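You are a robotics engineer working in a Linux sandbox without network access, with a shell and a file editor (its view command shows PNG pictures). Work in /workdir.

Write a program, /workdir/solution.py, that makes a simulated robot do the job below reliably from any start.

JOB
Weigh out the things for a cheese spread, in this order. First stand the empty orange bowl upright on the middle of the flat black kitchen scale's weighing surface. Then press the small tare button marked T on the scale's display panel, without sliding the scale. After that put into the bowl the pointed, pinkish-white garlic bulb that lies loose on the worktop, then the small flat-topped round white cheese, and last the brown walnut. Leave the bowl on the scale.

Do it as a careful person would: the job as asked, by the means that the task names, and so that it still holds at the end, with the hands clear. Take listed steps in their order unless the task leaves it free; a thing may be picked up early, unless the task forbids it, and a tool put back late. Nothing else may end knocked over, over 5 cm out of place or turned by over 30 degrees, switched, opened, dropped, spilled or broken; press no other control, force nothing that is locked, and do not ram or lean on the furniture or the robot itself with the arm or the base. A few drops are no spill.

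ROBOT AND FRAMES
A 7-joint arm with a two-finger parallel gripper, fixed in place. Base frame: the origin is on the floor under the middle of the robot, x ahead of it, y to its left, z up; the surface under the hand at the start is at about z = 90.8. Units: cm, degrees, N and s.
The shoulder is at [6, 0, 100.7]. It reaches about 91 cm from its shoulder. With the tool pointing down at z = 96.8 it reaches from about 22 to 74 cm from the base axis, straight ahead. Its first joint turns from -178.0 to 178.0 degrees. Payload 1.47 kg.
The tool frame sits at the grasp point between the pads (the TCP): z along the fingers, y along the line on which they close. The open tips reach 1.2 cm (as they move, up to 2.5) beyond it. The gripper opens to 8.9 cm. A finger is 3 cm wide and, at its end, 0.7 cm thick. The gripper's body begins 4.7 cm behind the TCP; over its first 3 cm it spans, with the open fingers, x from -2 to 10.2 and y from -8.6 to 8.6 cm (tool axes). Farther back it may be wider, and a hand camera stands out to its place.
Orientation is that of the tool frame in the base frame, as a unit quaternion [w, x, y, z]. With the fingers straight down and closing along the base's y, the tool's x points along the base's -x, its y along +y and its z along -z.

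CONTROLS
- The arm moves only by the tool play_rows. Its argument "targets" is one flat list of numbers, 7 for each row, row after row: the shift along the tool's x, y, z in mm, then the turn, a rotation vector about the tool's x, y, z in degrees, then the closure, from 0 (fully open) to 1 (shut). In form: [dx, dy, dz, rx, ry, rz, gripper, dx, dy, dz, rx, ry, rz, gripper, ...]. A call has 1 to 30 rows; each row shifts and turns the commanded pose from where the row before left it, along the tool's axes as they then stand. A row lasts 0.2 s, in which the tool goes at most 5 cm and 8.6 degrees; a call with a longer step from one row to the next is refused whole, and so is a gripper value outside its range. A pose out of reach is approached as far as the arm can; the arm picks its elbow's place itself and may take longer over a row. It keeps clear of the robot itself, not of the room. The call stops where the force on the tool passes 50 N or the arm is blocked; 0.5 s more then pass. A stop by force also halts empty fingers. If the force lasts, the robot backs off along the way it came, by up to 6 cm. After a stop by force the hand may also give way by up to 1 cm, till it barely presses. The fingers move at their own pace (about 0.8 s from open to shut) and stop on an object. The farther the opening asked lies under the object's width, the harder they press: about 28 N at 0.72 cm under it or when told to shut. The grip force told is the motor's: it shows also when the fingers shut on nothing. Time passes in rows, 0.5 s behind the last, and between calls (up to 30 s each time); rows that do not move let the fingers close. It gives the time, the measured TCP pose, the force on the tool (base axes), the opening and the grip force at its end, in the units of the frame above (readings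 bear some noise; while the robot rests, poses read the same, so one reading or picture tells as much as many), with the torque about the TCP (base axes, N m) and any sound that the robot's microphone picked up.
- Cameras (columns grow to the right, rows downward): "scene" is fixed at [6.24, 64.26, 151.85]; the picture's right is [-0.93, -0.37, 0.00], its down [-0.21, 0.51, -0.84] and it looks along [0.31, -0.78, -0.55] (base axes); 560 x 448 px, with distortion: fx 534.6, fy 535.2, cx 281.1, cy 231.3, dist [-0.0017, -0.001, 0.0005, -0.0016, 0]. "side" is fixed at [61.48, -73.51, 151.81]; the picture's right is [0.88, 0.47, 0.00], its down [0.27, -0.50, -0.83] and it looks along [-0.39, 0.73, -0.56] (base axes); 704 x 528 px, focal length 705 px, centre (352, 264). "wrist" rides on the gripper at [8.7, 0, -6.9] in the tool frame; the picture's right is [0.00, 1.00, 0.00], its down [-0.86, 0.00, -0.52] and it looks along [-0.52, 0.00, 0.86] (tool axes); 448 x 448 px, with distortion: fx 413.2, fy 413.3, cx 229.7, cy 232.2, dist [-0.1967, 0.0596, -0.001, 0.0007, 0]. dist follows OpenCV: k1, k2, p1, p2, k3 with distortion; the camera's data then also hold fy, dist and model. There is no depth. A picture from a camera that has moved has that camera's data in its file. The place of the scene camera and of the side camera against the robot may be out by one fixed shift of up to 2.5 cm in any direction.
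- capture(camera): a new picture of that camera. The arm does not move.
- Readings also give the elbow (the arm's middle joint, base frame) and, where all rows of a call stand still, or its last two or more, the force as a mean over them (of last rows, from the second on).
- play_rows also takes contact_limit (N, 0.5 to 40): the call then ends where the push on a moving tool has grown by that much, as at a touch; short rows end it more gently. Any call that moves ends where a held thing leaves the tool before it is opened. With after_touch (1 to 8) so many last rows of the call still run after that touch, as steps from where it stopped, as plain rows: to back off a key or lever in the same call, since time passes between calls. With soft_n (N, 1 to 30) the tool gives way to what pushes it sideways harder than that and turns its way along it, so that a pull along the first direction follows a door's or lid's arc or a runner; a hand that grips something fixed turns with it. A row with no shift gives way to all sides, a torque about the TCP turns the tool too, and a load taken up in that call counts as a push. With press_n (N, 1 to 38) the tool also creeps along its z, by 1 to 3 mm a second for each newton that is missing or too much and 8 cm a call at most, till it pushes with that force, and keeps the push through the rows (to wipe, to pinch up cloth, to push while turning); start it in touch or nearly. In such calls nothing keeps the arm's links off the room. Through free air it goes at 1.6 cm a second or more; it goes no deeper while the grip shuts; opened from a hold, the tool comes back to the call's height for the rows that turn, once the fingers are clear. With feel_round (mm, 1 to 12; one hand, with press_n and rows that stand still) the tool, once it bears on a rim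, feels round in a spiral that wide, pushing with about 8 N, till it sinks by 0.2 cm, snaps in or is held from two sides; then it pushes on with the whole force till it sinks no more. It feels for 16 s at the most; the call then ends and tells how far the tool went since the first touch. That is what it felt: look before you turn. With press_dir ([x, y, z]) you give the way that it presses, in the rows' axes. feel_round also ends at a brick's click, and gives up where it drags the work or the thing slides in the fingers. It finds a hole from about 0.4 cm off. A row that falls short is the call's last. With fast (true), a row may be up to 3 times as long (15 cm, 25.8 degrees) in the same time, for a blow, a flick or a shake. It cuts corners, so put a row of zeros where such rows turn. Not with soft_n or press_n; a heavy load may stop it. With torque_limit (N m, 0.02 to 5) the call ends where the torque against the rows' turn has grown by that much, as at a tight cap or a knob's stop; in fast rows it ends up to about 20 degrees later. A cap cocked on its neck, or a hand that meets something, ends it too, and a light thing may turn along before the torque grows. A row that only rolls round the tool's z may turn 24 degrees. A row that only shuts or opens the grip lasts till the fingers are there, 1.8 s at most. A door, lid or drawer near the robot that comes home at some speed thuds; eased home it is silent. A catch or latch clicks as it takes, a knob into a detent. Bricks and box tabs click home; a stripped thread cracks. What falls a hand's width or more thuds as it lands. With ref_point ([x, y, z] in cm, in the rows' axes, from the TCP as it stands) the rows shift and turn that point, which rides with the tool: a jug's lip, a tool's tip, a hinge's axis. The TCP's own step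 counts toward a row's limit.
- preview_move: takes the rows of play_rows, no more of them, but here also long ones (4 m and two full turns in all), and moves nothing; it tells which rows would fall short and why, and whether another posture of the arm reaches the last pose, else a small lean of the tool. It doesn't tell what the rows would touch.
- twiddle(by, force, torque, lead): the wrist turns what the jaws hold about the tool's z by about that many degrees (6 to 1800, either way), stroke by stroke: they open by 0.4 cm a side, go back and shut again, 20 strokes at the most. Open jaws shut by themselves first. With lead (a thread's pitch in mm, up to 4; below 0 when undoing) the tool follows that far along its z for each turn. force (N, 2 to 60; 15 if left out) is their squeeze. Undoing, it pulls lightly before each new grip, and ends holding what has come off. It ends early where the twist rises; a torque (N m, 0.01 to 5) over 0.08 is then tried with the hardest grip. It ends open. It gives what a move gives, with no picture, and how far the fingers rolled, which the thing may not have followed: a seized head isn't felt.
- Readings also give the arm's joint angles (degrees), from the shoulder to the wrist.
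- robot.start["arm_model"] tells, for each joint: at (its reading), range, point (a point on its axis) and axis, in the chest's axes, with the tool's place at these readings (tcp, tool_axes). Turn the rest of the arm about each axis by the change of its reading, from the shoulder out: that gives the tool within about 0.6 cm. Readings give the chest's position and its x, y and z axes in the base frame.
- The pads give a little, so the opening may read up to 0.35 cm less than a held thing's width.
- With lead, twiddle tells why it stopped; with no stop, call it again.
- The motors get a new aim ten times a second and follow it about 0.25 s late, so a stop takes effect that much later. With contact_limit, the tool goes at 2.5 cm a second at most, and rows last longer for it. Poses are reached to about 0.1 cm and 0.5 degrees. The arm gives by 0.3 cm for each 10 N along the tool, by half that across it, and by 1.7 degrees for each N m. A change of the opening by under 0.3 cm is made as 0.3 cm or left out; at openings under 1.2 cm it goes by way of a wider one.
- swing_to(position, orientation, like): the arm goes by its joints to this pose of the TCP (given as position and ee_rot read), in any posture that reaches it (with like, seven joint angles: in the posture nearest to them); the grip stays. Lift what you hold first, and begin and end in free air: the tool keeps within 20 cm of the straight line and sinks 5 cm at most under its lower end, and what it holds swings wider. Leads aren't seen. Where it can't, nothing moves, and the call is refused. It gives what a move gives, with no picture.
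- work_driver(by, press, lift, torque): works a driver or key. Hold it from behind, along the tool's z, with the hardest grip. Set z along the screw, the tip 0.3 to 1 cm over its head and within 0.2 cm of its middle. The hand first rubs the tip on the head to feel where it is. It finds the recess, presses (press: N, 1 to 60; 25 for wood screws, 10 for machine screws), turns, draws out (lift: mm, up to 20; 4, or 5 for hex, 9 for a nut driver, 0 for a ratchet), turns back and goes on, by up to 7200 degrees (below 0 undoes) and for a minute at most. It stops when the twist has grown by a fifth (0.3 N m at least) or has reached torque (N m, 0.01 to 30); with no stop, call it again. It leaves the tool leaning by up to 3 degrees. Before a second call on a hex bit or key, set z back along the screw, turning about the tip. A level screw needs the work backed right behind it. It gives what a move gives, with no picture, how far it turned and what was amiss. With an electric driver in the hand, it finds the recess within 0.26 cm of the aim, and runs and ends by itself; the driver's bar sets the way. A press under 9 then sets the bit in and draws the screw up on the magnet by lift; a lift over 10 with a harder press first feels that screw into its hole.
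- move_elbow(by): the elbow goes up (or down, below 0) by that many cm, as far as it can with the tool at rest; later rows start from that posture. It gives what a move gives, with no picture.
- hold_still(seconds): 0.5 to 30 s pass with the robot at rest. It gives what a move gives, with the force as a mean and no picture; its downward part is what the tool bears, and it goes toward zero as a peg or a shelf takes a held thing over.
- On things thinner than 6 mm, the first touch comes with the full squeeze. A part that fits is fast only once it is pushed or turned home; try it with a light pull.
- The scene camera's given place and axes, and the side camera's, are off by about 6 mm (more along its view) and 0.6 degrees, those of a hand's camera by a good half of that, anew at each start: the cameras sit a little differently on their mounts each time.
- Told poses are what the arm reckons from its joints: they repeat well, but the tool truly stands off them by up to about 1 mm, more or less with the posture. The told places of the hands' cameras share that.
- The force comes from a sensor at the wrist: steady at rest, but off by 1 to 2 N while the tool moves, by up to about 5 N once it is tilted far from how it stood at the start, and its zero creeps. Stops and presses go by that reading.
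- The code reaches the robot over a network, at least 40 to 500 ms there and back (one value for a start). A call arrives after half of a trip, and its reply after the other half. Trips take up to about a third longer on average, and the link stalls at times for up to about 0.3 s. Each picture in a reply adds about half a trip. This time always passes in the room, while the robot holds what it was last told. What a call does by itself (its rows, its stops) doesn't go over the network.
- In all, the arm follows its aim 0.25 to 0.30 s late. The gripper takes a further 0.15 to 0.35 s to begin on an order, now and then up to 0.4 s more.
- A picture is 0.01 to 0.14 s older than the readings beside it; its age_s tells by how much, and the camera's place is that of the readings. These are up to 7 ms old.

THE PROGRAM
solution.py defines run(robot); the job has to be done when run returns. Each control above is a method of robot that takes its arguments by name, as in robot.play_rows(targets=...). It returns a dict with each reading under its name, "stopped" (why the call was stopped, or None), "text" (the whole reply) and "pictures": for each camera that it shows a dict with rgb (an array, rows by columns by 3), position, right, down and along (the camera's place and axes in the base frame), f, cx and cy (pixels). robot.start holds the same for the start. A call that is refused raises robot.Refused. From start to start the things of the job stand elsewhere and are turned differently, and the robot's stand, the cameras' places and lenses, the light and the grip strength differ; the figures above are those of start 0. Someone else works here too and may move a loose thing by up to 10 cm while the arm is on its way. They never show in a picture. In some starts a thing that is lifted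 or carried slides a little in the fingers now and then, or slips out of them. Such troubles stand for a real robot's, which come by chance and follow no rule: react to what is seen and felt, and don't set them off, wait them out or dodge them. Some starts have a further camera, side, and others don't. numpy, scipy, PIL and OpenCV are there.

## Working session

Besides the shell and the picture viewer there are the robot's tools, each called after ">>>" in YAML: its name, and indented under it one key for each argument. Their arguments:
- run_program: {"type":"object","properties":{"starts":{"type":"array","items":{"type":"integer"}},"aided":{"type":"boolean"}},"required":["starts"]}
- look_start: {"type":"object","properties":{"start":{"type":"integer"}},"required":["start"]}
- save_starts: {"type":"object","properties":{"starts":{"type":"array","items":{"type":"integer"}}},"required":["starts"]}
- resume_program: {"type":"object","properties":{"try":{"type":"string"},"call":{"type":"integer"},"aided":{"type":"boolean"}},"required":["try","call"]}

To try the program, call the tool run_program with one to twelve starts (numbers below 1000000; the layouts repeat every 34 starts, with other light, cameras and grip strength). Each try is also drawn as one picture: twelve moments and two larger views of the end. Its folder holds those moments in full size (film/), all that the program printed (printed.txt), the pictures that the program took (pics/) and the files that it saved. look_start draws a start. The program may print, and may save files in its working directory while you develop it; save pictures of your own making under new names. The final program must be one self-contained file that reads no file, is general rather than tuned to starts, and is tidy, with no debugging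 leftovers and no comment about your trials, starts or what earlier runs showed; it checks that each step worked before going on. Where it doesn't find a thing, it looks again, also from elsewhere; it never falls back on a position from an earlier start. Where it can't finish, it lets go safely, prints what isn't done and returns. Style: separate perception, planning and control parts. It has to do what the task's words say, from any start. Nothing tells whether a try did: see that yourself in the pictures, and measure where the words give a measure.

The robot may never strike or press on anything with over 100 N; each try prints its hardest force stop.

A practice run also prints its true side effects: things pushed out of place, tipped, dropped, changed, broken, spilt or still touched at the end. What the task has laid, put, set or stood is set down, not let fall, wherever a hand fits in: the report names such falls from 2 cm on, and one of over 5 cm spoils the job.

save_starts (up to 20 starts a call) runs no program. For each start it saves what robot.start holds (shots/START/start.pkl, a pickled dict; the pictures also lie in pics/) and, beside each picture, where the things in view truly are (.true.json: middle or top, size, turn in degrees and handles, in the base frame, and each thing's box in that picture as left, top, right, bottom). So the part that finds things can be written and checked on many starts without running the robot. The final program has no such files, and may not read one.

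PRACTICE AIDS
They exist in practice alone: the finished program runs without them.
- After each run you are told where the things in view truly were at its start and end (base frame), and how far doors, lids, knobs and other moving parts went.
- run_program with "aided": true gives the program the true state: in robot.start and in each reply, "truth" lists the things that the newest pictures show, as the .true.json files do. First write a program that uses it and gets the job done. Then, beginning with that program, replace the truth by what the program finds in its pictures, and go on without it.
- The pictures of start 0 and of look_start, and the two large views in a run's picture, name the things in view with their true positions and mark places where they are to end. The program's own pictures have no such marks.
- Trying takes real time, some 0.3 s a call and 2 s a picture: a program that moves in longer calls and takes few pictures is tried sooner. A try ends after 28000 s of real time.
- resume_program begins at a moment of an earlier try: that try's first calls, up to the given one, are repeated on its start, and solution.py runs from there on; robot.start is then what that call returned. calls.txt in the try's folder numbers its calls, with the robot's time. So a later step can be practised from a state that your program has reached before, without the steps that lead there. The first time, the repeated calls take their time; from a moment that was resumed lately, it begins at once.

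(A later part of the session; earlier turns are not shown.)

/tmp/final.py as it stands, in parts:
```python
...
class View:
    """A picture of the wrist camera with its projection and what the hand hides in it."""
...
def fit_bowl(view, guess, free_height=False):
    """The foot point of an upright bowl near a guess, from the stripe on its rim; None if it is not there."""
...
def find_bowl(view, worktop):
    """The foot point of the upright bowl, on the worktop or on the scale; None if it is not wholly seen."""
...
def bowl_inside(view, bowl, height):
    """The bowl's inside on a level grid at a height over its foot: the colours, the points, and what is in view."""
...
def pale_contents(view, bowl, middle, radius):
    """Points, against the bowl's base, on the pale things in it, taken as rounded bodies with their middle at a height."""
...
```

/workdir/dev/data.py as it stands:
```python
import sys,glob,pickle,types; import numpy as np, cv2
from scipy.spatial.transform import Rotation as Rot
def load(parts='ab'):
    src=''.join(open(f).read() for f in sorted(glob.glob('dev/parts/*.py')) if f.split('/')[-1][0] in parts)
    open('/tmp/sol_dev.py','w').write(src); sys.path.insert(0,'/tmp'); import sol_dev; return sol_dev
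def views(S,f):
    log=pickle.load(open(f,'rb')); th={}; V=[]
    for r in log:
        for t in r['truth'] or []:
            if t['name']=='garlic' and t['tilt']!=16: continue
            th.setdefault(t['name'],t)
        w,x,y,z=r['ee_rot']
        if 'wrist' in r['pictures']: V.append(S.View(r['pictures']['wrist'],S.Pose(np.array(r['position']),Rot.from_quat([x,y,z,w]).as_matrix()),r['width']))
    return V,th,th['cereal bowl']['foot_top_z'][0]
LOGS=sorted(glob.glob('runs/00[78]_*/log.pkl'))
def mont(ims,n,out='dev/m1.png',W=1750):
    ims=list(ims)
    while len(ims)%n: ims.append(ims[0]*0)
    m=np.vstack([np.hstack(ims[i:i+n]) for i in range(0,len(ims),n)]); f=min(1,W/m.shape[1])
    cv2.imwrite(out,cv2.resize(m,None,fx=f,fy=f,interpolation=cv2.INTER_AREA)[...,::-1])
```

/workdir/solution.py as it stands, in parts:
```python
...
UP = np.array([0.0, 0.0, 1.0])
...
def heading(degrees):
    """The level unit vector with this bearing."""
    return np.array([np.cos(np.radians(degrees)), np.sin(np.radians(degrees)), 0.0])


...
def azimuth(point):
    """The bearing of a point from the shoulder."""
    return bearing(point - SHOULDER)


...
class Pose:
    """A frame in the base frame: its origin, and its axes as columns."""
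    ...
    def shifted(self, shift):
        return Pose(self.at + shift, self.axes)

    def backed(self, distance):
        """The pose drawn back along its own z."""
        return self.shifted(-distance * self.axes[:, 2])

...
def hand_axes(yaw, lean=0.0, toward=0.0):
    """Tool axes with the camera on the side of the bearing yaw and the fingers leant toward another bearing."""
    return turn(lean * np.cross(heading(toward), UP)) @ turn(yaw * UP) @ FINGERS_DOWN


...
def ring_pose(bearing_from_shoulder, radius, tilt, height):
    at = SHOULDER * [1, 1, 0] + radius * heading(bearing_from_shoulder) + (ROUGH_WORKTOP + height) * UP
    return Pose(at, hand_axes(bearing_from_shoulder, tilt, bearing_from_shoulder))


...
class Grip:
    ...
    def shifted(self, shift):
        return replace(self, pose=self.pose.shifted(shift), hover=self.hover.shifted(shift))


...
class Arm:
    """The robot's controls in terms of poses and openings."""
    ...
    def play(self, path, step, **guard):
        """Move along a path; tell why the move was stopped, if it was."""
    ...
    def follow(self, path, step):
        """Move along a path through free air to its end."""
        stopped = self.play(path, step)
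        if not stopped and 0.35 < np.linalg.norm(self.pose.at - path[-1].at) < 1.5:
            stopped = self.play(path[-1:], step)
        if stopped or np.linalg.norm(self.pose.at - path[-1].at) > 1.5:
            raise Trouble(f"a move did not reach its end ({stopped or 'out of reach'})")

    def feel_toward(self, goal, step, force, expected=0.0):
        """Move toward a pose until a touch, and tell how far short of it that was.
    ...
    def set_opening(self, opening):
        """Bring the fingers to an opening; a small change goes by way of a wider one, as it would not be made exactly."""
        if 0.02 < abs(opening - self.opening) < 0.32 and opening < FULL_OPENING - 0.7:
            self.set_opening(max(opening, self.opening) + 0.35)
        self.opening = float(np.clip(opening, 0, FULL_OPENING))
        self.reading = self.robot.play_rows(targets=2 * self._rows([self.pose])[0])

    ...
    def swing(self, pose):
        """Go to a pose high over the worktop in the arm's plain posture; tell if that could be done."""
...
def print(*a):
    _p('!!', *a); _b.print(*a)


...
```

```bash
cd /workdir && tail -n +13 runs/010_start0/trace.txt | cut -c1-200 | sed 's/stopped in row \([0-9]*\): the force on the tool changed.*/TOUCH \1/' | grep -v "^      \[[0-9]*\] play n=[0-9]*  t=.*gf=0.[0-3] J3=[-0-9]* $"
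```

```text
   = calibrate ([-0.03  0.2  -0.22 -0.14 -0.14 -0.03], Pose([40.01 23.96 92.65] roll 124 lean [0. 0. 0.]), 0.26)
>> stand_bowl
      pic 25 cereal [52.2, -6.0, 94.3]/0 garlic [34.2, -36.4, 93.1]/16 goat c [38.9, -27.1, 92.3]/0 walnut [40.6, -15.7, 92.0]/46
   = see_bowl [52.19 -5.98 90.85]
   = travel_to_first Grip(Pose([ 50.5  -12.31  97.65] roll -0 lean [18.  0.  0.]) w 0.70)
      pic 26 cereal [52.2, -6.0, 94.3]/0 garlic [34.2, -36.4, 93.1]/16 goat c [38.9, -27.1, 92.3]/0 walnut [40.6, -15.7, 92.0]/46
      pic 27 cereal [52.6, 0.3, 94.3]/0 garlic [34.2, -36.4, 93.1]/16 goat c [38.9, -27.1, 92.3]/0 walnut [40.6, -15.7, 92.0]/46
!! To stand the bowl on the middle of the scale: the bowl is not where it was.
>> recover
>> bowl_is_centred
>> look_at_scale
      pic 28 cereal [52.7, 2.5, 94.3]/0 garlic [34.2, -36.4, 93.1]/16 goat c [38.9, -27.1, 92.3]/0 walnut [40.6, -15.7, 92.0]/46
   = see_bowl None
   = look_at_scale (View, None)
   = bowl_is_centred False
>> stand_bowl
      pic 29 cereal [52.7, 2.5, 94.3]/0 garlic [34.2, -36.4, 93.1]/16 goat c [38.9, -27.1, 92.3]/0 walnut [40.6, -15.7, 92.0]/46
   = see_bowl [52.65  2.56 90.85]
   = travel_to_first Grip(Pose([50.96  8.89 97.65] roll -4 lean [-18.   0.   0.]) w 0.70)
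      pic 30 cereal [52.7, 2.5, 94.3]/0 garlic [34.2, -36.4, 93.1]/16 goat c [38.9, -27.1, 92.3]/0 walnut [40.6, -15.7, 92.0]/46
      pic 31 cereal [52.7, 2.5, 94.3]/0 garlic [34.2, -36.4, 93.1]/16 goat c [38.9, -27.1, 92.3]/0 walnut [40.6, -15.7, 92.0]/46
      [85] play n=17 3.0 t=110.1 p=[50.95, 8.86, 97.66] F=[0.2, 0.0, 0.2] w=4.23(4.20) gf=0.1 J3=20 
      [87] play n=2  t=113.4 p=[50.97, 8.85, 97.68] F=[1.0, -0.3, 0.8] w=0.24(0.00) gf=25.3 J3=20 
      [88] play n=3  t=114.8 p=[50.99, 8.88, 100.18] F=[0.9, 0.0, -2.5] w=0.24(0.00) gf=25.4 J3=20 
      [90] play n=11  t=118.0 p=[35.42, 28.6, 101.97] F=[0.4, 0.2, -2.4] w=0.24(0.00) gf=25.2 J3=35 
   = travel_to_first Pose([35.41 28.58 99.45] roll -1 lean [-18.   0.   0.])
      [92] play n=5  t=120.1 p=[45.03, 23.75, 105.14] F=[0.4, 0.1, -2.4] w=0.24(0.00) gf=24.8 J3=28 
      pic 32 cereal [50.0, 19.1, 100.5]/8 garlic [34.2, -36.4, 93.1]/16 goat c [38.9, -27.1, 92.3]/0 walnut [40.6, -15.7, 92.0]/46
   = sees_mark True
      [95] play n=5  t=122.4 p=[35.3, 28.54, 102.09] F=[0.4, -0.2, -3.1] w=0.24(0.00) gf=24.6 J3=34 
   = travel_to_first Pose([35.41 28.58 99.45] roll -1 lean [-18.   0.   0.])
      [96] play n=5 3.0 t=124.3 p=[35.42, 28.52, 101.09] F=[0.3, -0.2, -2.3] w=0.24(0.00) gf=25.1 J3=34 ["TOUCH 5
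      [97] play n=2 3.0 t=125.6 p=[35.42, 28.61, 101.05] F=[0.6, -0.3, -2.0] w=0.24(0.00) gf=25.2 J3=34 ["TOUCH 2
   = set_down 1.60
!! To stand the bowl on the middle of the scale: something is in the way on the scale.
>> recover
      [99] play n=11  t=128.8 p=[50.92, 8.71, 100.57] F=[0.3, 0.1, -1.5] w=0.21(0.00) gf=24.4 J3=19 
      [100] play n=6 3.0 t=130.4 p=[50.91, 8.78, 99.95] F=[0.5, -0.2, -1.1] w=0.17(0.00) gf=23.7 J3=19 ["TOUCH 4
      [101] play n=4 3.0 t=131.9 p=[50.96, 8.8, 99.54] F=[1.3, 0.1, 0.1] w=0.17(0.00) gf=24.6 J3=19 ["TOUCH 4
      [102] play n=3 3.0 t=133.2 p=[50.94, 8.82, 99.53] F=[1.2, 0.2, 0.5] w=0.17(0.00) gf=23.9 J3=19 ["TOUCH 3
   = set_down 1.88
>> let_go
>> bowl_is_centred
>> look_at_scale
      pic 33 cereal [53.0, 1.8, 94.3]/0 garlic [34.2, -36.4, 93.1]/16 goat c [38.9, -27.1, 92.3]/0 walnut [40.6, -15.7, 92.0]/46
   = see_bowl None
   = look_at_scale (View, None)
   = bowl_is_centred False
>> stand_bowl
      pic 34 cereal [53.0, 1.8, 94.3]/0 garlic [34.2, -36.4, 93.1]/16 goat c [38.9, -27.1, 92.3]/0 walnut [40.6, -15.7, 92.0]/46
   = see_bowl [52.97  1.84 90.85]
   = travel_to_first Grip(Pose([51.27  8.16 97.65] roll -5 lean [-18.   0.   0.]) w 0.70)
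      pic 35 cereal [53.0, 1.8, 94.3]/0 garlic [34.2, -36.4, 93.1]/16 goat c [38.9, -27.1, 92.3]/0 walnut [40.6, -15.7, 92.0]/46
      pic 36 cereal [53.0, 1.8, 94.3]/0 garlic [34.2, -36.4, 93.1]/16 goat c [38.9, -27.1, 92.3]/0 walnut [40.6, -15.7, 92.0]/46
      [120] play n=17 3.0 t=157.0 p=[51.29, 8.11, 97.62] F=[0.2, -0.1, 0.1] w=4.20(4.20) gf=0.0 J3=16 
      [122] play n=2  t=160.3 p=[51.31, 8.09, 97.66] F=[0.9, -1.1, 1.1] w=0.24(0.00) gf=25.4 J3=16 
      [123] play n=3  t=162.4 p=[51.33, 8.12, 100.05] F=[0.2, -0.3, 0.0] w=0.24(0.00) gf=24.8 J3=16 
      [125] play n=11  t=166.5 p=[35.43, 28.61, 102.02] F=[0.4, 0.0, -2.6] w=0.24(0.00) gf=24.4 J3=32 
   = travel_to_first Pose([35.39 28.56 99.45] roll -1 lean [-18.   0.   0.])
      [127] play n=5  t=168.6 p=[44.97, 23.61, 105.1] F=[0.3, 0.2, -2.6] w=0.24(0.00) gf=25.0 J3=25 
      pic 37 cereal [49.7, 18.7, 100.6]/2 garlic [34.2, -36.4, 93.1]/16 goat c [38.9, -27.1, 92.3]/0 walnut [40.6, -15.7, 92.0]/46
   = sees_mark True
      [130] play n=5  t=171.0 p=[35.3, 28.53, 102.07] F=[0.4, 0.4, -2.3] w=0.24(0.00) gf=24.8 J3=32 
   = travel_to_first Pose([35.39 28.56 99.45] roll -1 lean [-18.   0.   0.])
      [131] play n=5 3.0 t=172.7 p=[35.45, 28.57, 100.69] F=[0.4, 0.2, -2.0] w=0.24(0.00) gf=24.9 J3=32 
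      [132] play n=29 2.0 t=174.1 p=[35.45, 28.59, 100.64] F=[0.6, 0.0, -1.9] w=0.24(0.00) gf=24.9 J3=32 ["TOUCH 4
      [133] play n=28 2.0 t=175.5 p=[35.45, 28.6, 100.65] F=[0.6, 0.1, -1.8] w=0.24(0.00) gf=25.6 J3=32 ["TOUCH 3
   = set_down 1.20
>> let_go
>> bowl_is_centred
>> look_at_scale
      pic 38 cereal [40.2, 23.7, 96.1]/0 garlic [34.2, -36.4, 93.1]/16 goat c [38.9, -27.1, 92.3]/0 walnut [40.6, -15.7, 92.0]/46
   = see_bowl [40.14 23.74 92.65]
   = look_at_scale (View, [40.14 23.74 92.65])
   = bowl_is_centred True
>> press_tare
      [140] play n=2  t=185.8 p=[31.16, 19.06, 117.38] F=[0.2, 0.6, -0.7] w=0.00(0.00) gf=22.3 J3=6 
      [142] play n=6  t=188.1 p=[29.68, 18.33, 98.4] F=[0.4, 0.1, -0.4] w=0.00(0.00) gf=22.5 J3=14 
   = travel_to_first Pose([29.7  18.37 95.4 ] roll 8 lean [0. 0. 0.])
      [143] play n=8 3.0 t=190.4 p=[29.73, 18.41, 96.31] F=[0.5, 0.2, -0.3] w=0.00(0.00) gf=22.8 J3=14 
      [144] play n=22 3.0 t=194.7 p=[29.75, 18.38, 95.25] F=[0.2, 0.0, 1.8] w=0.00(0.00) gf=22.3 J3=14 ['heard: click', "TOUCH 18
      [145] play n=4  t=196.2 p=[29.75, 18.37, 99.18] F=[-0.2, 0.2, -0.3] w=0.00(0.00) gf=22.2 J3=13 
>> is_tared
>> look_at_scale
      [147] play n=5  t=198.4 p=[31.11, 19.18, 117.41] F=[0.1, 0.5, -0.7] w=0.00(0.00) gf=23.0 J3=7 
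      pic 39 cereal [40.2, 23.7, 96.1]/0 garlic [34.2, -36.4, 93.1]/16 goat c [38.9, -27.1, 92.3]/0 walnut [40.6, -15.7, 92.0]/46
   = see_bowl [40.16 23.73 92.65]
   = look_at_scale (View, [40.16 23.73 92.65])
   = is_tared True
>> add garlic
>> take garlic
>> locate garlic
      pic 40 cereal [40.2, 23.7, 96.1]/0 garlic [34.2, -36.4, 93.1]/16 goat c [38.9, -27.1, 92.3]/0 walnut [40.6, -15.7, 92.0]/46
      pic 41 cereal [40.2, 23.7, 96.1]/0 garlic [34.2, -36.4, 93.1]/16 goat c [38.9, -27.1, 92.3]/0 walnut [40.6, -15.7, 92.0]/46
   = triangulate ([ 34.05 -36.45  92.74], 0.01)
   = locate Blob
   = travel_to_first Grip(Pose([ 34.05 -36.45  93.98] roll -67 lean [0. 0. 0.]) w 4.59)
      pic 42 cereal [40.2, 23.7, 96.1]/0 garlic [34.2, -36.4, 93.1]/16 goat c [38.9, -27.1, 92.3]/0 walnut [40.6, -15.7, 92.0]/46
   = closer_look [ 0.11 -0.07  0.  ]
      pic 43 cereal [40.2, 23.7, 96.1]/0 garlic [34.2, -36.4, 93.1]/16 goat c [38.9, -27.1, 92.3]/0 walnut [40.6, -15.7, 92.0]/46
   = closer_look [0.05 0.01 0.  ]
      [164] play n=17 3.0 t=223.7 p=[34.18, -36.48, 93.87] F=[0.2, -0.1, -0.1] w=7.00(6.99) gf=0.0 J3=-30 
      [167] play n=2  t=228.8 p=[34.17, -36.49, 93.89] F=[0.2, 0.3, -0.2] w=4.44(4.43) gf=0.8 J3=-30 
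      [168] play n=2  t=230.3 p=[34.17, -36.49, 93.9] F=[0.3, 0.4, 0.2] w=4.44(4.10) gf=8.3 J3=-30 
      [169] play n=3  t=232.5 p=[34.14, -36.47, 96.4] F=[0.3, 0.0, -0.9] w=4.44(4.10) gf=8.8 J3=-30 
      [171] play n=25  t=240.3 p=[39.08, 23.2, 105.0] F=[0.2, -0.1, -0.7] w=4.44(4.10) gf=8.7 J3=24 
   = travel_to_first (Pose([39.26 23.13 98.28] roll 0 lean [0. 0. 0.]), 0.00)
      pic 44 cereal [40.2, 23.7, 96.1]/0 garlic [39.1, 23.2, 104.2]/16 goat c [38.9, -27.1, 92.3]/0 walnut [40.6, -15.7, 92.0]/46
      [173] play n=1  t=241.6 p=[39.3, 23.19, 105.29] F=[0.1, 0.2, -0.9] w=4.44(4.10) gf=8.4 J3=24 
      [174] play n=20 2.2 t=246.3 p=[39.28, 23.18, 99.47] F=[0.1, 0.1, -0.7] w=4.44(4.10) gf=8.4 J3=25 
      [175] play n=18 1.2 t=250.6 p=[39.27, 23.2, 98.04] F=[0.7, 0.0, -0.7] w=4.44(4.10) gf=8.4 J3=25 
   = set_down -0.24
>> let_go
>> is_in_bowl garlic
>> look_at_scale
      pic 45 cereal [40.2, 23.7, 96.1]/0 garlic [39.5, 23.3, 96.4]/16 goat c [38.9, -27.1, 92.3]/0 walnut [40.6, -15.7, 92.0]/46
   = see_bowl [40.15 23.74 92.65]
   = look_at_scale (View, [40.15 23.74 92.65])
   = changed_area 38.04
   = is_in_bowl True
>> add cheese
>> take cheese
>> locate cheese
      pic 46 cereal [40.2, 23.7, 96.1]/0 garlic [39.5, 23.3, 96.4]/16 goat c [38.9, -27.1, 92.3]/0 walnut [40.6, -15.7, 92.0]/46
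      pic 47 cereal [40.2, 23.7, 96.1]/0 garlic [39.5, 23.3, 96.4]/16 goat c [38.9, -27.1, 92.3]/0 walnut [40.6, -15.7, 92.0]/46
   = triangulate ([ 38.92 -27.07  92.23], 0.00)
   = locate Blob
   = travel_to_first Grip(Pose([ 38.92 -27.07  93.59] roll -9 lean [0. 0. 0.]) w 6.18)
      pic 48 cereal [40.2, 23.7, 96.1]/0 garlic [39.5, 23.3, 96.4]/16 goat c [38.9, -27.1, 92.3]/0 walnut [40.6, -15.7, 92.0]/46
   = closer_look [-0.22  0.11  0.  ]
      pic 49 cereal [40.2, 23.7, 96.1]/0 garlic [39.5, 23.3, 96.4]/16 goat c [38.9, -27.1, 92.3]/0 walnut [40.6, -15.7, 92.0]/46
   = closer_look [-0.1   0.08  0.  ]
      [198] play n=11 3.0 t=281.7 p=[38.64, -26.87, 93.54] F=[0.3, 0.0, -0.2] w=8.61(8.58) gf=0.1 J3=-11 
      [207] play n=2  t=294.1 p=[38.63, -26.86, 93.55] F=[0.2, 0.0, 0.1] w=5.92(5.80) gf=2.9 J3=-11 
      [209] play n=2  t=297.1 p=[38.63, -26.86, 93.56] F=[0.2, 0.0, 0.1] w=5.92(5.72) gf=4.8 J3=-11 
      [210] play n=3  t=298.5 p=[38.58, -26.88, 96.1] F=[0.1, 0.2, -0.8] w=5.92(5.72) gf=5.1 J3=-11 
      [212] play n=21  t=305.9 p=[38.08, 22.34, 105.22] F=[0.1, -0.1, -1.4] w=5.92(5.72) gf=5.4 J3=23 
   = travel_to_first (Pose([ 38.08  22.36 101.25] roll 0 lean [  0. -15.   0.]), 0.45)
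      pic 50 cereal [40.2, 23.7, 96.1]/0 garlic [39.5, 23.3, 96.4]/16 goat c [38.6, 22.7, 104.1]/15 walnut [40.6, -15.7, 92.0]/46
      [214] play n=1  t=307.2 p=[38.18, 22.37, 105.4] F=[0.1, 0.2, -1.2] w=5.92(5.72) gf=5.3 J3=23 
      [215] play n=10 2.2 t=310.0 p=[38.13, 22.44, 102.43] F=[0.3, 0.5, -1.1] w=5.92(5.72) gf=4.8 J3=23 
      [216] play n=23 1.2 t=314.6 p=[38.1, 22.47, 101.01] F=[0.2, 0.2, -0.8] w=5.92(5.72) gf=5.1 J3=24 ["TOUCH 20
   = set_down -0.24
>> let_go
>> is_in_bowl cheese
>> look_at_scale
      pic 51 cereal [40.2, 23.7, 96.1]/0 garlic [39.9, 23.6, 96.4]/16 goat c [37.8, 21.9, 98.4]/37 walnut [40.6, -15.7, 92.0]/46
   = see_bowl [40.15 23.75 92.65]
   = look_at_scale (View, [40.15 23.75 92.65])
   = changed_area 59.98
   = is_in_bowl True
>> add walnut
>> take walnut
>> locate walnut
      pic 52 cereal [40.2, 23.7, 96.1]/0 garlic [39.9, 23.6, 96.4]/16 goat c [37.8, 21.9, 98.4]/37 walnut [40.6, -15.7, 92.0]/46
      pic 53 cereal [40.2, 23.7, 96.1]/0 garlic [39.9, 23.6, 96.4]/16 goat c [37.8, 21.9, 98.4]/37 walnut [40.6, -15.7, 92.0]/46
   = triangulate ([ 40.71 -15.77  91.86], 0.01)
   = locate Blob
   = travel_to_first Grip(Pose([ 40.71 -15.77  93.78] roll 81 lean [0. 0. 0.]) w 3.06)
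      pic 54 cereal [40.2, 23.7, 96.1]/0 garlic [39.9, 23.6, 96.4]/16 goat c [37.8, 21.9, 98.4]/37 walnut [40.6, -15.7, 92.0]/46
   = closer_look [-0.09 -0.19  0.  ]
      pic 55 cereal [40.2, 23.7, 96.1]/0 garlic [39.9, 23.6, 96.4]/16 goat c [37.8, 21.9, 98.4]/37 walnut [40.6, -15.7, 92.0]/46
   = closer_look [-0.03 -0.05  0.  ]
      [239] play n=12 3.0 t=343.5 p=[40.62, -16.02, 93.7] F=[0.1, 0.2, 0.0] w=5.49(5.46) gf=0.1 J3=11 
      [242] play n=2  t=347.9 p=[40.62, -16.03, 93.73] F=[0.3, 0.0, 0.1] w=3.04(2.90) gf=2.6 J3=11 
      [244] play n=2  t=351.1 p=[40.62, -16.03, 93.73] F=[0.2, 0.1, 0.1] w=3.04(2.64) gf=9.9 J3=11 
      [245] play n=3  t=352.4 p=[40.57, -15.99, 96.23] F=[0.3, 0.4, -0.3] w=3.04(2.64) gf=10.0 J3=11 
      [247] play n=20  t=359.1 p=[42.41, 25.56, 105.15] F=[0.7, -0.3, -0.3] w=2.87(2.64) gf=6.2 J3=29 
   = travel_to_first (Pose([ 42.55  25.55 100.68] roll 0 lean [0. 0. 0.]), 0.03)
      pic 56 cereal [40.2, 23.7, 96.1]/0 garlic [39.9, 23.6, 96.4]/16 goat c [37.8, 21.9, 98.4]/37 walnut [42.1, 25.3, 103.4]/44
      [249] play n=1  t=360.4 p=[42.6, 25.51, 105.04] F=[0.2, -0.3, -0.4] w=2.87(2.64) gf=6.9 J3=29 
      [250] play n=11 2.2 t=363.4 p=[42.67, 25.5, 101.84] F=[0.3, 0.1, -0.1] w=2.87(2.64) gf=7.1 J3=29 
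      [251] play n=18 1.2 t=367.7 p=[42.66, 25.49, 100.44] F=[0.4, 0.0, -0.4] w=2.87(2.64) gf=7.0 J3=29 
   = set_down -0.24
>> let_go
>> is_in_bowl walnut
>> look_at_scale
      pic 57 cereal [40.2, 23.7, 96.1]/0 garlic [39.9, 23.6, 96.4]/16 goat c [37.8, 21.9, 98.4]/37 walnut [42.8, 25.5, 97.1]/24
   = see_bowl [40.15 23.72 92.65]
   = look_at_scale (View, [40.15 23.72 92.65])
   = changed_area 31.17
   = is_in_bowl True
!! Done: the bowl stands on the tared scale with the garlic, the cheese and the walnut in it.
!! END t 378.4 worktop 90.85 scale [40.03 23.89 92.65] bowl [40.15 23.72 92.65] cpu 25
```

View /workdir/runs/010_start0/film.png

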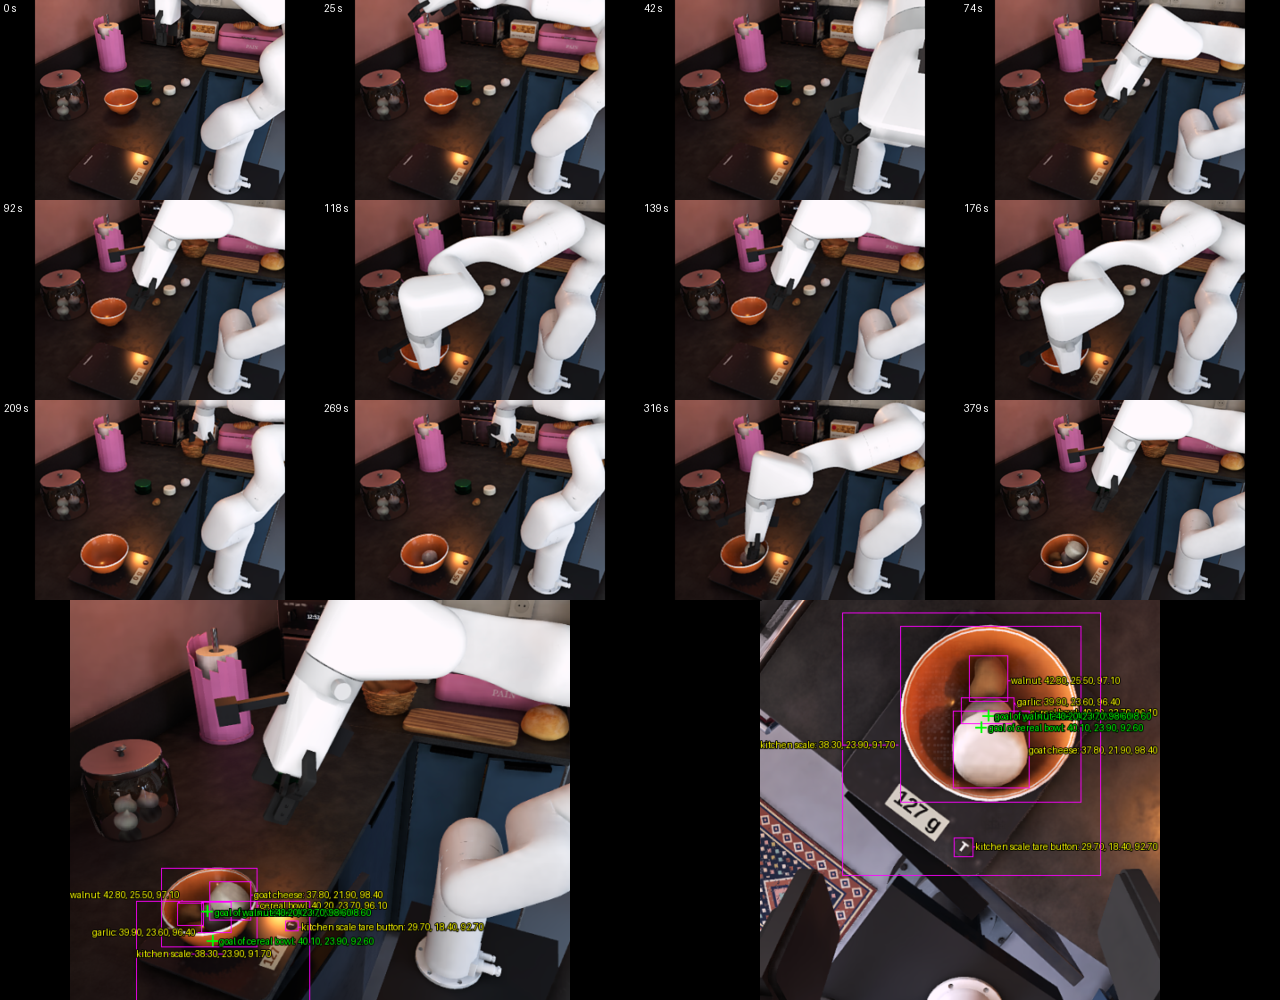

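```bash
cd /workdir && cat > dev/e6.py <<'E'


def run(robot):
    arm=Arm(robot); T={}
    def upd():
        for t in robot.capture(camera='wrist').get('truth') or []: T[t['name']]=t
    for t in robot.start['truth']: T[t['name']]=t
    b=np.array(T['cereal bowl']['centre'])
    arm.swing(ring_pose(azimuth(b),42,10,30))
    for lean,h,r in ((18,6.8,6.55),(18,5.6,6.3),(24,5.6,6.3),(12,6.8,6.55),(24,6.8,6.55),(28,5.0,6.1),(18,6.8,6.55),(22,6.0,6.4)):
        upd(); b=np.array(T['cereal bowl']['centre'])-3.5*UP
        side=azimuth(b)-90
        axes=hand_axes(side+90,lean,side+180)
        pose=Pose(b+r*heading(side)+h*UP,axes)
        arm.follow([pose.backed(9)],3); arm.set_opening(4.2); arm.robot.hold_still(seconds=2); upd(); b2=np.array(T['cereal bowl']['centre'])-3.5*UP
        pose=pose.shifted(b2-b); b=b2
        arm.follow([pose.backed(6)],3); arm.feel_toward(pose,0.5,3)
        arm.set_opening(1.8); arm.set_opening(0); out=[]
        def note():
            upd(); t=T['cereal bowl']; c=np.array(t['centre']); d=c-arm.pose.at
            out.append('w%.2f rad %.1f dz %.1f tilt %d Fz %.1f'%(arm.width,-d@heading(side),-d[2]+3.5,t['tilt'],arm.reading['force'][2]))
        note()
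        arm.play([pose.shifted(5*UP)],1.0); note()
        arm.play([pose.shifted(5*UP+12*heading(side)),pose.shifted(5*UP)],2.5); note()
        arm.play([pose.shifted(5*UP+12*heading(side+90)),pose.shifted(5*UP)],2.5); note()
        arm.feel_toward(pose.shifted(-UP),0.3,2.5,9)
        arm.set_opening(4.2); arm.play([arm.pose.backed(9)],2)
        print(lean,h,' | '.join(out))
E
cat dev/parts/[a-e]*.py dev/e6.py > solution.py
```

```text
(no output)
```

>>> run_program:
  starts: [0,13,24]
  aided: true

```text
start 0: the program ran to its end; ended at 245 s after 153 calls; force stops 0; side effects: garlic jar was pushed out of place; picture: runs/011_start0/film.png
truly, at the start (base frame, cm): cereal bowl middle [52.2, -6.0, 94.3], turned -92.0 degrees; kitchen scale pan top [40.1, 23.9, 92.6], turned -89.0 degrees; kitchen scale tare button middle [29.7, 18.4, 92.7], slid to -0.0 (shut 0.0, open 0.2); garlic middle [34.2, -36.4, 93.1], turned -135.0 degrees; goat cheese middle [38.9, -27.1, 92.3], turned 127.0 degrees; walnut middle [40.6, -15.7, 92.0], turned -99.0 degrees; herb tin middle [51.2, -24.0, 93.1], turned 1.0 degrees; kitchen scale middle [38.3, 23.9, 91.7], turned -89.0 degrees
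truly, at the end (base frame, cm): cereal bowl middle [55.6, 0.2, 94.3], turned -72.0 degrees; kitchen scale pan top [40.1, 23.9, 92.6], turned -89.0 degrees; kitchen scale tare button middle [29.7, 18.4, 92.7], slid to -0.0 (shut 0.0, open 0.2); garlic middle [34.2, -36.4, 93.1], turned -135.0 degrees; goat cheese middle [38.9, -27.1, 92.3], turned 127.0 degrees; walnut middle [40.6, -15.7, 92.0], turned -99.0 degrees; herb tin middle [51.2, -24.0, 93.1], turned 1.0 degrees; garlic jar lid middle [82.2, 2.7, 106.4], turned -178.0 degrees; garlic jar middle [82.3, 2.8, 97.8], turned -178.0 degrees; garlic middle [83.6, -2.0, 93.2], turned -101.0 degrees; garlic middle [81.9, 6.2, 93.4], turned 29.0 degrees; garlic middle [86.2, 1.5, 93.3], turned -38.0 degrees; kitchen scale middle [38.3, 23.9, 91.7], turned -89.0 degrees; kitchen roll holder middle [79.6, -42.7, 105.6], turned -179.0 degrees; kitchen roll middle [79.6, -42.7, 103.3], turned -179.0 degrees
truly, parts that move: kitchen scale tare button slides from 0 (shut) to 2 (open) mm: -0 at the start, -0 to -0 on the way, -0 at the end
18 6.8 w0.63 rad 6.5 dz 6.7 tilt 1 Fz 0.4 | w0.63 rad 6.5 dz 6.9 tilt 2 Fz -2.8 | w0.63 rad 6.5 dz 6.8 tilt 2 Fz -2.1 | w0.56 rad 6.5 dz 7.0 tilt 3 Fz -2.5
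18 5.6 w0.00 rad 13.4 dz 5.6 tilt 0 Fz -0.2 | w0.00 rad 13.5 dz 10.6 tilt 0 Fz -0.5 | w0.00 rad 13.4 dz 10.6 tilt 0 Fz 0.0 | w0.00 rad 13.4 dz 10.5 tilt 0 Fz -0.6
24 5.6 w0.94 rad 6.3 dz 5.5 tilt 1 Fz -0.3 | w0.94 rad 6.3 dz 5.5 tilt 1 Fz -3.1 | w0.80 rad 6.4 dz 5.5 tilt 3 Fz -2.5 | w0.66 rad 6.5 dz 5.6 tilt 5 Fz -2.7
12 6.8 w0.84 rad 6.3 dz 6.9 tilt 1 Fz 2.6 | w0.66 rad 6.1 dz 7.6 tilt 8 Fz -2.4 | w0.66 rad 6.1 dz 7.6 tilt 8 Fz -2.6 | w0.66 rad 6.1 dz 7.6 tilt 8 Fz -2.5
24 6.8 w0.63 rad 6.7 dz 6.2 tilt 4 Fz -0.4 | w0.63 rad 6.8 dz 6.3 tilt 4 Fz -2.7 | w0.63 rad 6.8 dz 6.2 tilt 4 Fz -3.0 | w0.63 rad 6.8 dz 6.1 tilt 4 Fz -2.9
28 5.0 w1.12 rad 5.9 dz 5.0 tilt 0 Fz 1.3 | w1.12 rad 6.0 dz 5.1 tilt 1 Fz -2.8 | w1.12 rad 6.1 dz 5.0 tilt 1 Fz -3.0 | w1.12 rad 6.0 dz 5.1 tilt 1 Fz -3.1
18 6.8 w0.49 rad 6.5 dz 6.8 tilt 0 Fz 1.0 | w0.38 rad 6.4 dz 7.2 tilt 4 Fz -3.0 | w0.38 rad 6.4 dz 7.2 tilt 4 Fz -2.9 | w0.38 rad 6.5 dz 7.1 tilt 4 Fz -2.7
22 6.0 w0.32 rad 6.4 dz 5.8 tilt 2 Fz -0.4 | w0.32 rad 6.4 dz 5.7 tilt 3 Fz -3.0 | w0.32 rad 6.4 dz 5.7 tilt 2 Fz -3.0 | w0.32 rad 6.4 dz 5.7 tilt 2 Fz -2.9

start 13: the program ran to its end; ended at 230 s after 153 calls; force stops 0; side effects: none; picture: runs/011_start13/film.png
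truly, at the start (base frame, cm): cereal bowl middle [51.7, 2.8, 93.8], turned 80.0 degrees; kitchen scale pan top [53.5, 21.6, 92.1], turned -92.0 degrees; kitchen scale tare button middle [42.9, 16.5, 92.2], slid to -0.0 (shut 0.0, open 0.2); garlic middle [50.0, -31.8, 92.6], turned -44.0 degrees; goat cheese middle [37.8, -26.3, 91.8], turned -86.0 degrees; walnut middle [48.7, -12.1, 91.4], turned 28.0 degrees; kitchen scale middle [51.7, 21.7, 91.2], turned -92.0 degrees
truly, at the end (base frame, cm): cereal bowl middle [52.7, 2.1, 93.8], turned 74.0 degrees; kitchen scale pan top [53.5, 21.6, 92.1], turned -92.0 degrees; kitchen scale tare button middle [42.9, 16.5, 92.2], slid to -0.0 (shut 0.0, open 0.2); garlic middle [50.0, -31.8, 92.6], turned -44.0 degrees; goat cheese middle [37.8, -26.3, 91.8], turned -86.0 degrees; walnut middle [48.7, -12.1, 91.4], turned 28.0 degrees; herb tin middle [62.6, -26.7, 92.6], turned 178.0 degrees; garlic jar lid middle [80.2, 5.5, 105.9], turned 178.0 degrees; garlic jar middle [80.2, 5.5, 97.3], turned 178.0 degrees; garlic middle [81.2, 0.7, 92.6], turned -105.0 degrees; kitchen scale middle [51.7, 21.7, 91.2], turned -92.0 degrees; garlic middle [80.0, 9.0, 92.9], turned 25.0 degrees; garlic middle [84.0, 4.0, 92.7], turned -42.0 degrees; kitchen roll holder middle [84.2, -39.6, 105.0], turned 178.0 degrees; kitchen roll middle [84.2, -39.6, 102.7], turned 178.0 degrees
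truly, parts that move: kitchen scale tare button slides from 0 (shut) to 2 (open) mm: -0 at the start, -0 to -0 on the way, -0 at the end
18 6.8 w0.30 rad 6.5 dz 6.8 tilt 1 Fz 0.7 | w0.30 rad 6.5 dz 6.9 tilt 2 Fz -2.3 | w0.30 rad 6.5 dz 6.8 tilt 2 Fz -2.0 | w0.30 rad 6.5 dz 6.8 tilt 2 Fz -2.2
18 5.6 w0.52 rad 6.0 dz 5.7 tilt 0 Fz 2.8 | w0.48 rad 6.1 dz 6.2 tilt 4 Fz -2.1 | w0.48 rad 6.0 dz 6.2 tilt 5 Fz -2.2 | w0.48 rad 6.0 dz 6.2 tilt 5 Fz -2.0
24 5.6 w0.55 rad 6.3 dz 5.5 tilt 1 Fz 0.6 | w0.52 rad 6.3 dz 5.4 tilt 1 Fz -2.1 | w0.52 rad 6.2 dz 5.5 tilt 1 Fz -1.8 | w0.52 rad 6.2 dz 5.5 tilt 1 Fz -1.9
12 6.8 w0.37 rad 6.3 dz 7.0 tilt 1 Fz 2.9 | w0.22 rad 6.1 dz 7.7 tilt 8 Fz -2.1 | w0.22 rad 6.1 dz 7.7 tilt 7 Fz -1.9 | w0.22 rad 6.2 dz 7.6 tilt 7 Fz -2.3
24 6.8 w0.22 rad 6.8 dz 6.3 tilt 4 Fz 0.3 | w0.22 rad 6.8 dz 6.2 tilt 6 Fz -1.6 | w0.22 rad 6.8 dz 6.2 tilt 5 Fz -1.8 | w0.22 rad 6.8 dz 6.2 tilt 5 Fz -1.9
28 5.0 w0.81 rad 6.1 dz 5.0 tilt 0 Fz 1.1 | w0.81 rad 6.0 dz 5.1 tilt 0 Fz -2.6 | w0.81 rad 6.0 dz 5.0 tilt 0 Fz -2.0 | w0.81 rad 6.1 dz 5.1 tilt 1 Fz -2.1
18 6.8 w0.22 rad 6.5 dz 6.8 tilt 0 Fz 0.9 | w0.22 rad 6.5 dz 7.0 tilt 1 Fz -2.1 | w0.22 rad 6.6 dz 6.9 tilt 1 Fz -1.9 | w0.22 rad 6.5 dz 6.9 tilt 1 Fz -2.0
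22 6.0 w0.22 rad 6.4 dz 5.8 tilt 3 Fz 0.3 | w0.22 rad 6.5 dz 5.7 tilt 3 Fz -2.4 | w0.22 rad 6.5 dz 5.8 tilt 3 Fz -2.0 | w0.22 rad 6.4 dz 5.8 tilt 3 Fz -2.3

start 24: the program ran to its end; ended at 223 s after 153 calls; force stops 0; side effects: none; picture: runs/011_start24/film.png
truly, at the start (base frame, cm): cereal bowl middle [46.2, 22.4, 94.4], turned 8.0 degrees; kitchen scale pan top [27.8, 48.9, 92.7], turned -47.0 degrees; kitchen scale tare button middle [23.9, 37.8, 92.8], slid to -0.0 (shut 0.0, open 0.2); garlic middle [71.2, 9.0, 93.2], turned -116.0 degrees; goat cheese middle [58.1, -0.8, 92.4], turned -103.0 degrees; walnut middle [58.1, 28.6, 92.1], turned 50.0 degrees; kitchen scale middle [26.5, 47.7, 91.8], turned -47.0 degrees; garlic jar lid middle [57.3, 57.1, 106.5], turned -137.0 degrees
truly, at the end (base frame, cm): cereal bowl middle [51.0, 27.4, 94.4], turned -5.0 degrees; kitchen scale pan top [27.8, 48.9, 92.7], turned -47.0 degrees; kitchen scale tare button middle [23.9, 37.8, 92.8], slid to -0.0 (shut 0.0, open 0.2); garlic middle [71.2, 9.0, 93.2], turned -116.0 degrees; goat cheese middle [58.1, -0.8, 92.4], turned -103.0 degrees; walnut middle [58.1, 28.6, 92.1], turned 50.0 degrees; herb tin middle [68.3, 21.0, 93.2], turned -137.0 degrees; kitchen roll middle [91.9, 27.9, 103.4], turned -137.0 degrees; kitchen roll holder middle [91.9, 27.9, 105.7], turned -137.0 degrees; garlic middle [61.4, 54.4, 93.2], turned -60.0 degrees; garlic jar lid middle [57.3, 57.1, 106.5], turned -137.0 degrees; garlic jar middle [57.3, 57.1, 97.9], turned -137.0 degrees; garlic middle [61.1, 58.7, 93.3], turned 3.0 degrees; garlic middle [54.8, 59.5, 93.5], turned 69.0 degrees; kitchen scale middle [26.5, 47.7, 91.8], turned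 -47.0 degrees
truly, parts that move: kitchen scale tare button slides from 0 (shut) to 2 (open) mm: -0 at the start, -0 to -0 on the way, -0 at the end
18 6.8 w0.73 rad 6.6 dz 6.9 tilt 0 Fz 0.6 | w0.73 rad 6.5 dz 7.1 tilt 2 Fz -2.4 | w0.73 rad 6.6 dz 7.0 tilt 2 Fz -2.5 | w0.73 rad 6.5 dz 7.1 tilt 2 Fz -2.3
18 5.6 w0.92 rad 6.1 dz 5.7 tilt 0 Fz 2.1 | w0.88 rad 6.1 dz 6.1 tilt 5 Fz -2.3 | w0.88 rad 6.1 dz 6.2 tilt 5 Fz -2.5 | w0.77 rad 6.2 dz 6.1 tilt 2 Fz -2.1
24 5.6 w0.97 rad 6.2 dz 5.5 tilt 0 Fz -0.3 | w0.97 rad 6.2 dz 5.5 tilt 1 Fz -2.3 | w0.97 rad 6.2 dz 5.5 tilt 1 Fz -2.1 | w0.97 rad 6.2 dz 5.4 tilt 1 Fz -2.3
12 6.8 w0.00 rad 8.6 dz 6.8 tilt 0 Fz -0.1 | w0.00 rad 8.6 dz 11.8 tilt 0 Fz 0.1 | w0.00 rad 8.6 dz 11.9 tilt 0 Fz 0.3 | w0.00 rad 8.5 dz 11.8 tilt 0 Fz 0.1
24 6.8 w0.35 rad 6.8 dz 6.7 tilt 2 Fz 0.3 | w0.35 rad 6.8 dz 6.6 tilt 3 Fz -2.5 | w0.29 rad 6.9 dz 6.5 tilt 5 Fz -2.3 | w0.24 rad 6.9 dz 6.6 tilt 5 Fz -2.1
28 5.0 w0.84 rad 6.0 dz 5.0 tilt 1 Fz 2.3 | w0.84 rad 6.0 dz 5.1 tilt 1 Fz -2.6 | w0.84 rad 6.0 dz 5.0 tilt 1 Fz -2.3 | w0.84 rad 6.0 dz 5.0 tilt 1 Fz -2.3
18 6.8 w0.24 rad 6.5 dz 6.7 tilt 0 Fz -0.1 | w0.24 rad 6.4 dz 6.8 tilt 1 Fz -2.6 | w0.24 rad 6.4 dz 6.8 tilt 1 Fz -2.3 | w0.24 rad 6.5 dz 6.8 tilt 1 Fz -2.3
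22 6.0 w0.24 rad 6.4 dz 5.7 tilt 2 Fz -0.4 | w0.24 rad 6.3 dz 5.7 tilt 3 Fz -2.4 | w0.24 rad 6.4 dz 5.6 tilt 3 Fz -2.5 | w0.24 rad 6.4 dz 5.7 tilt 3 Fz -2.4
```

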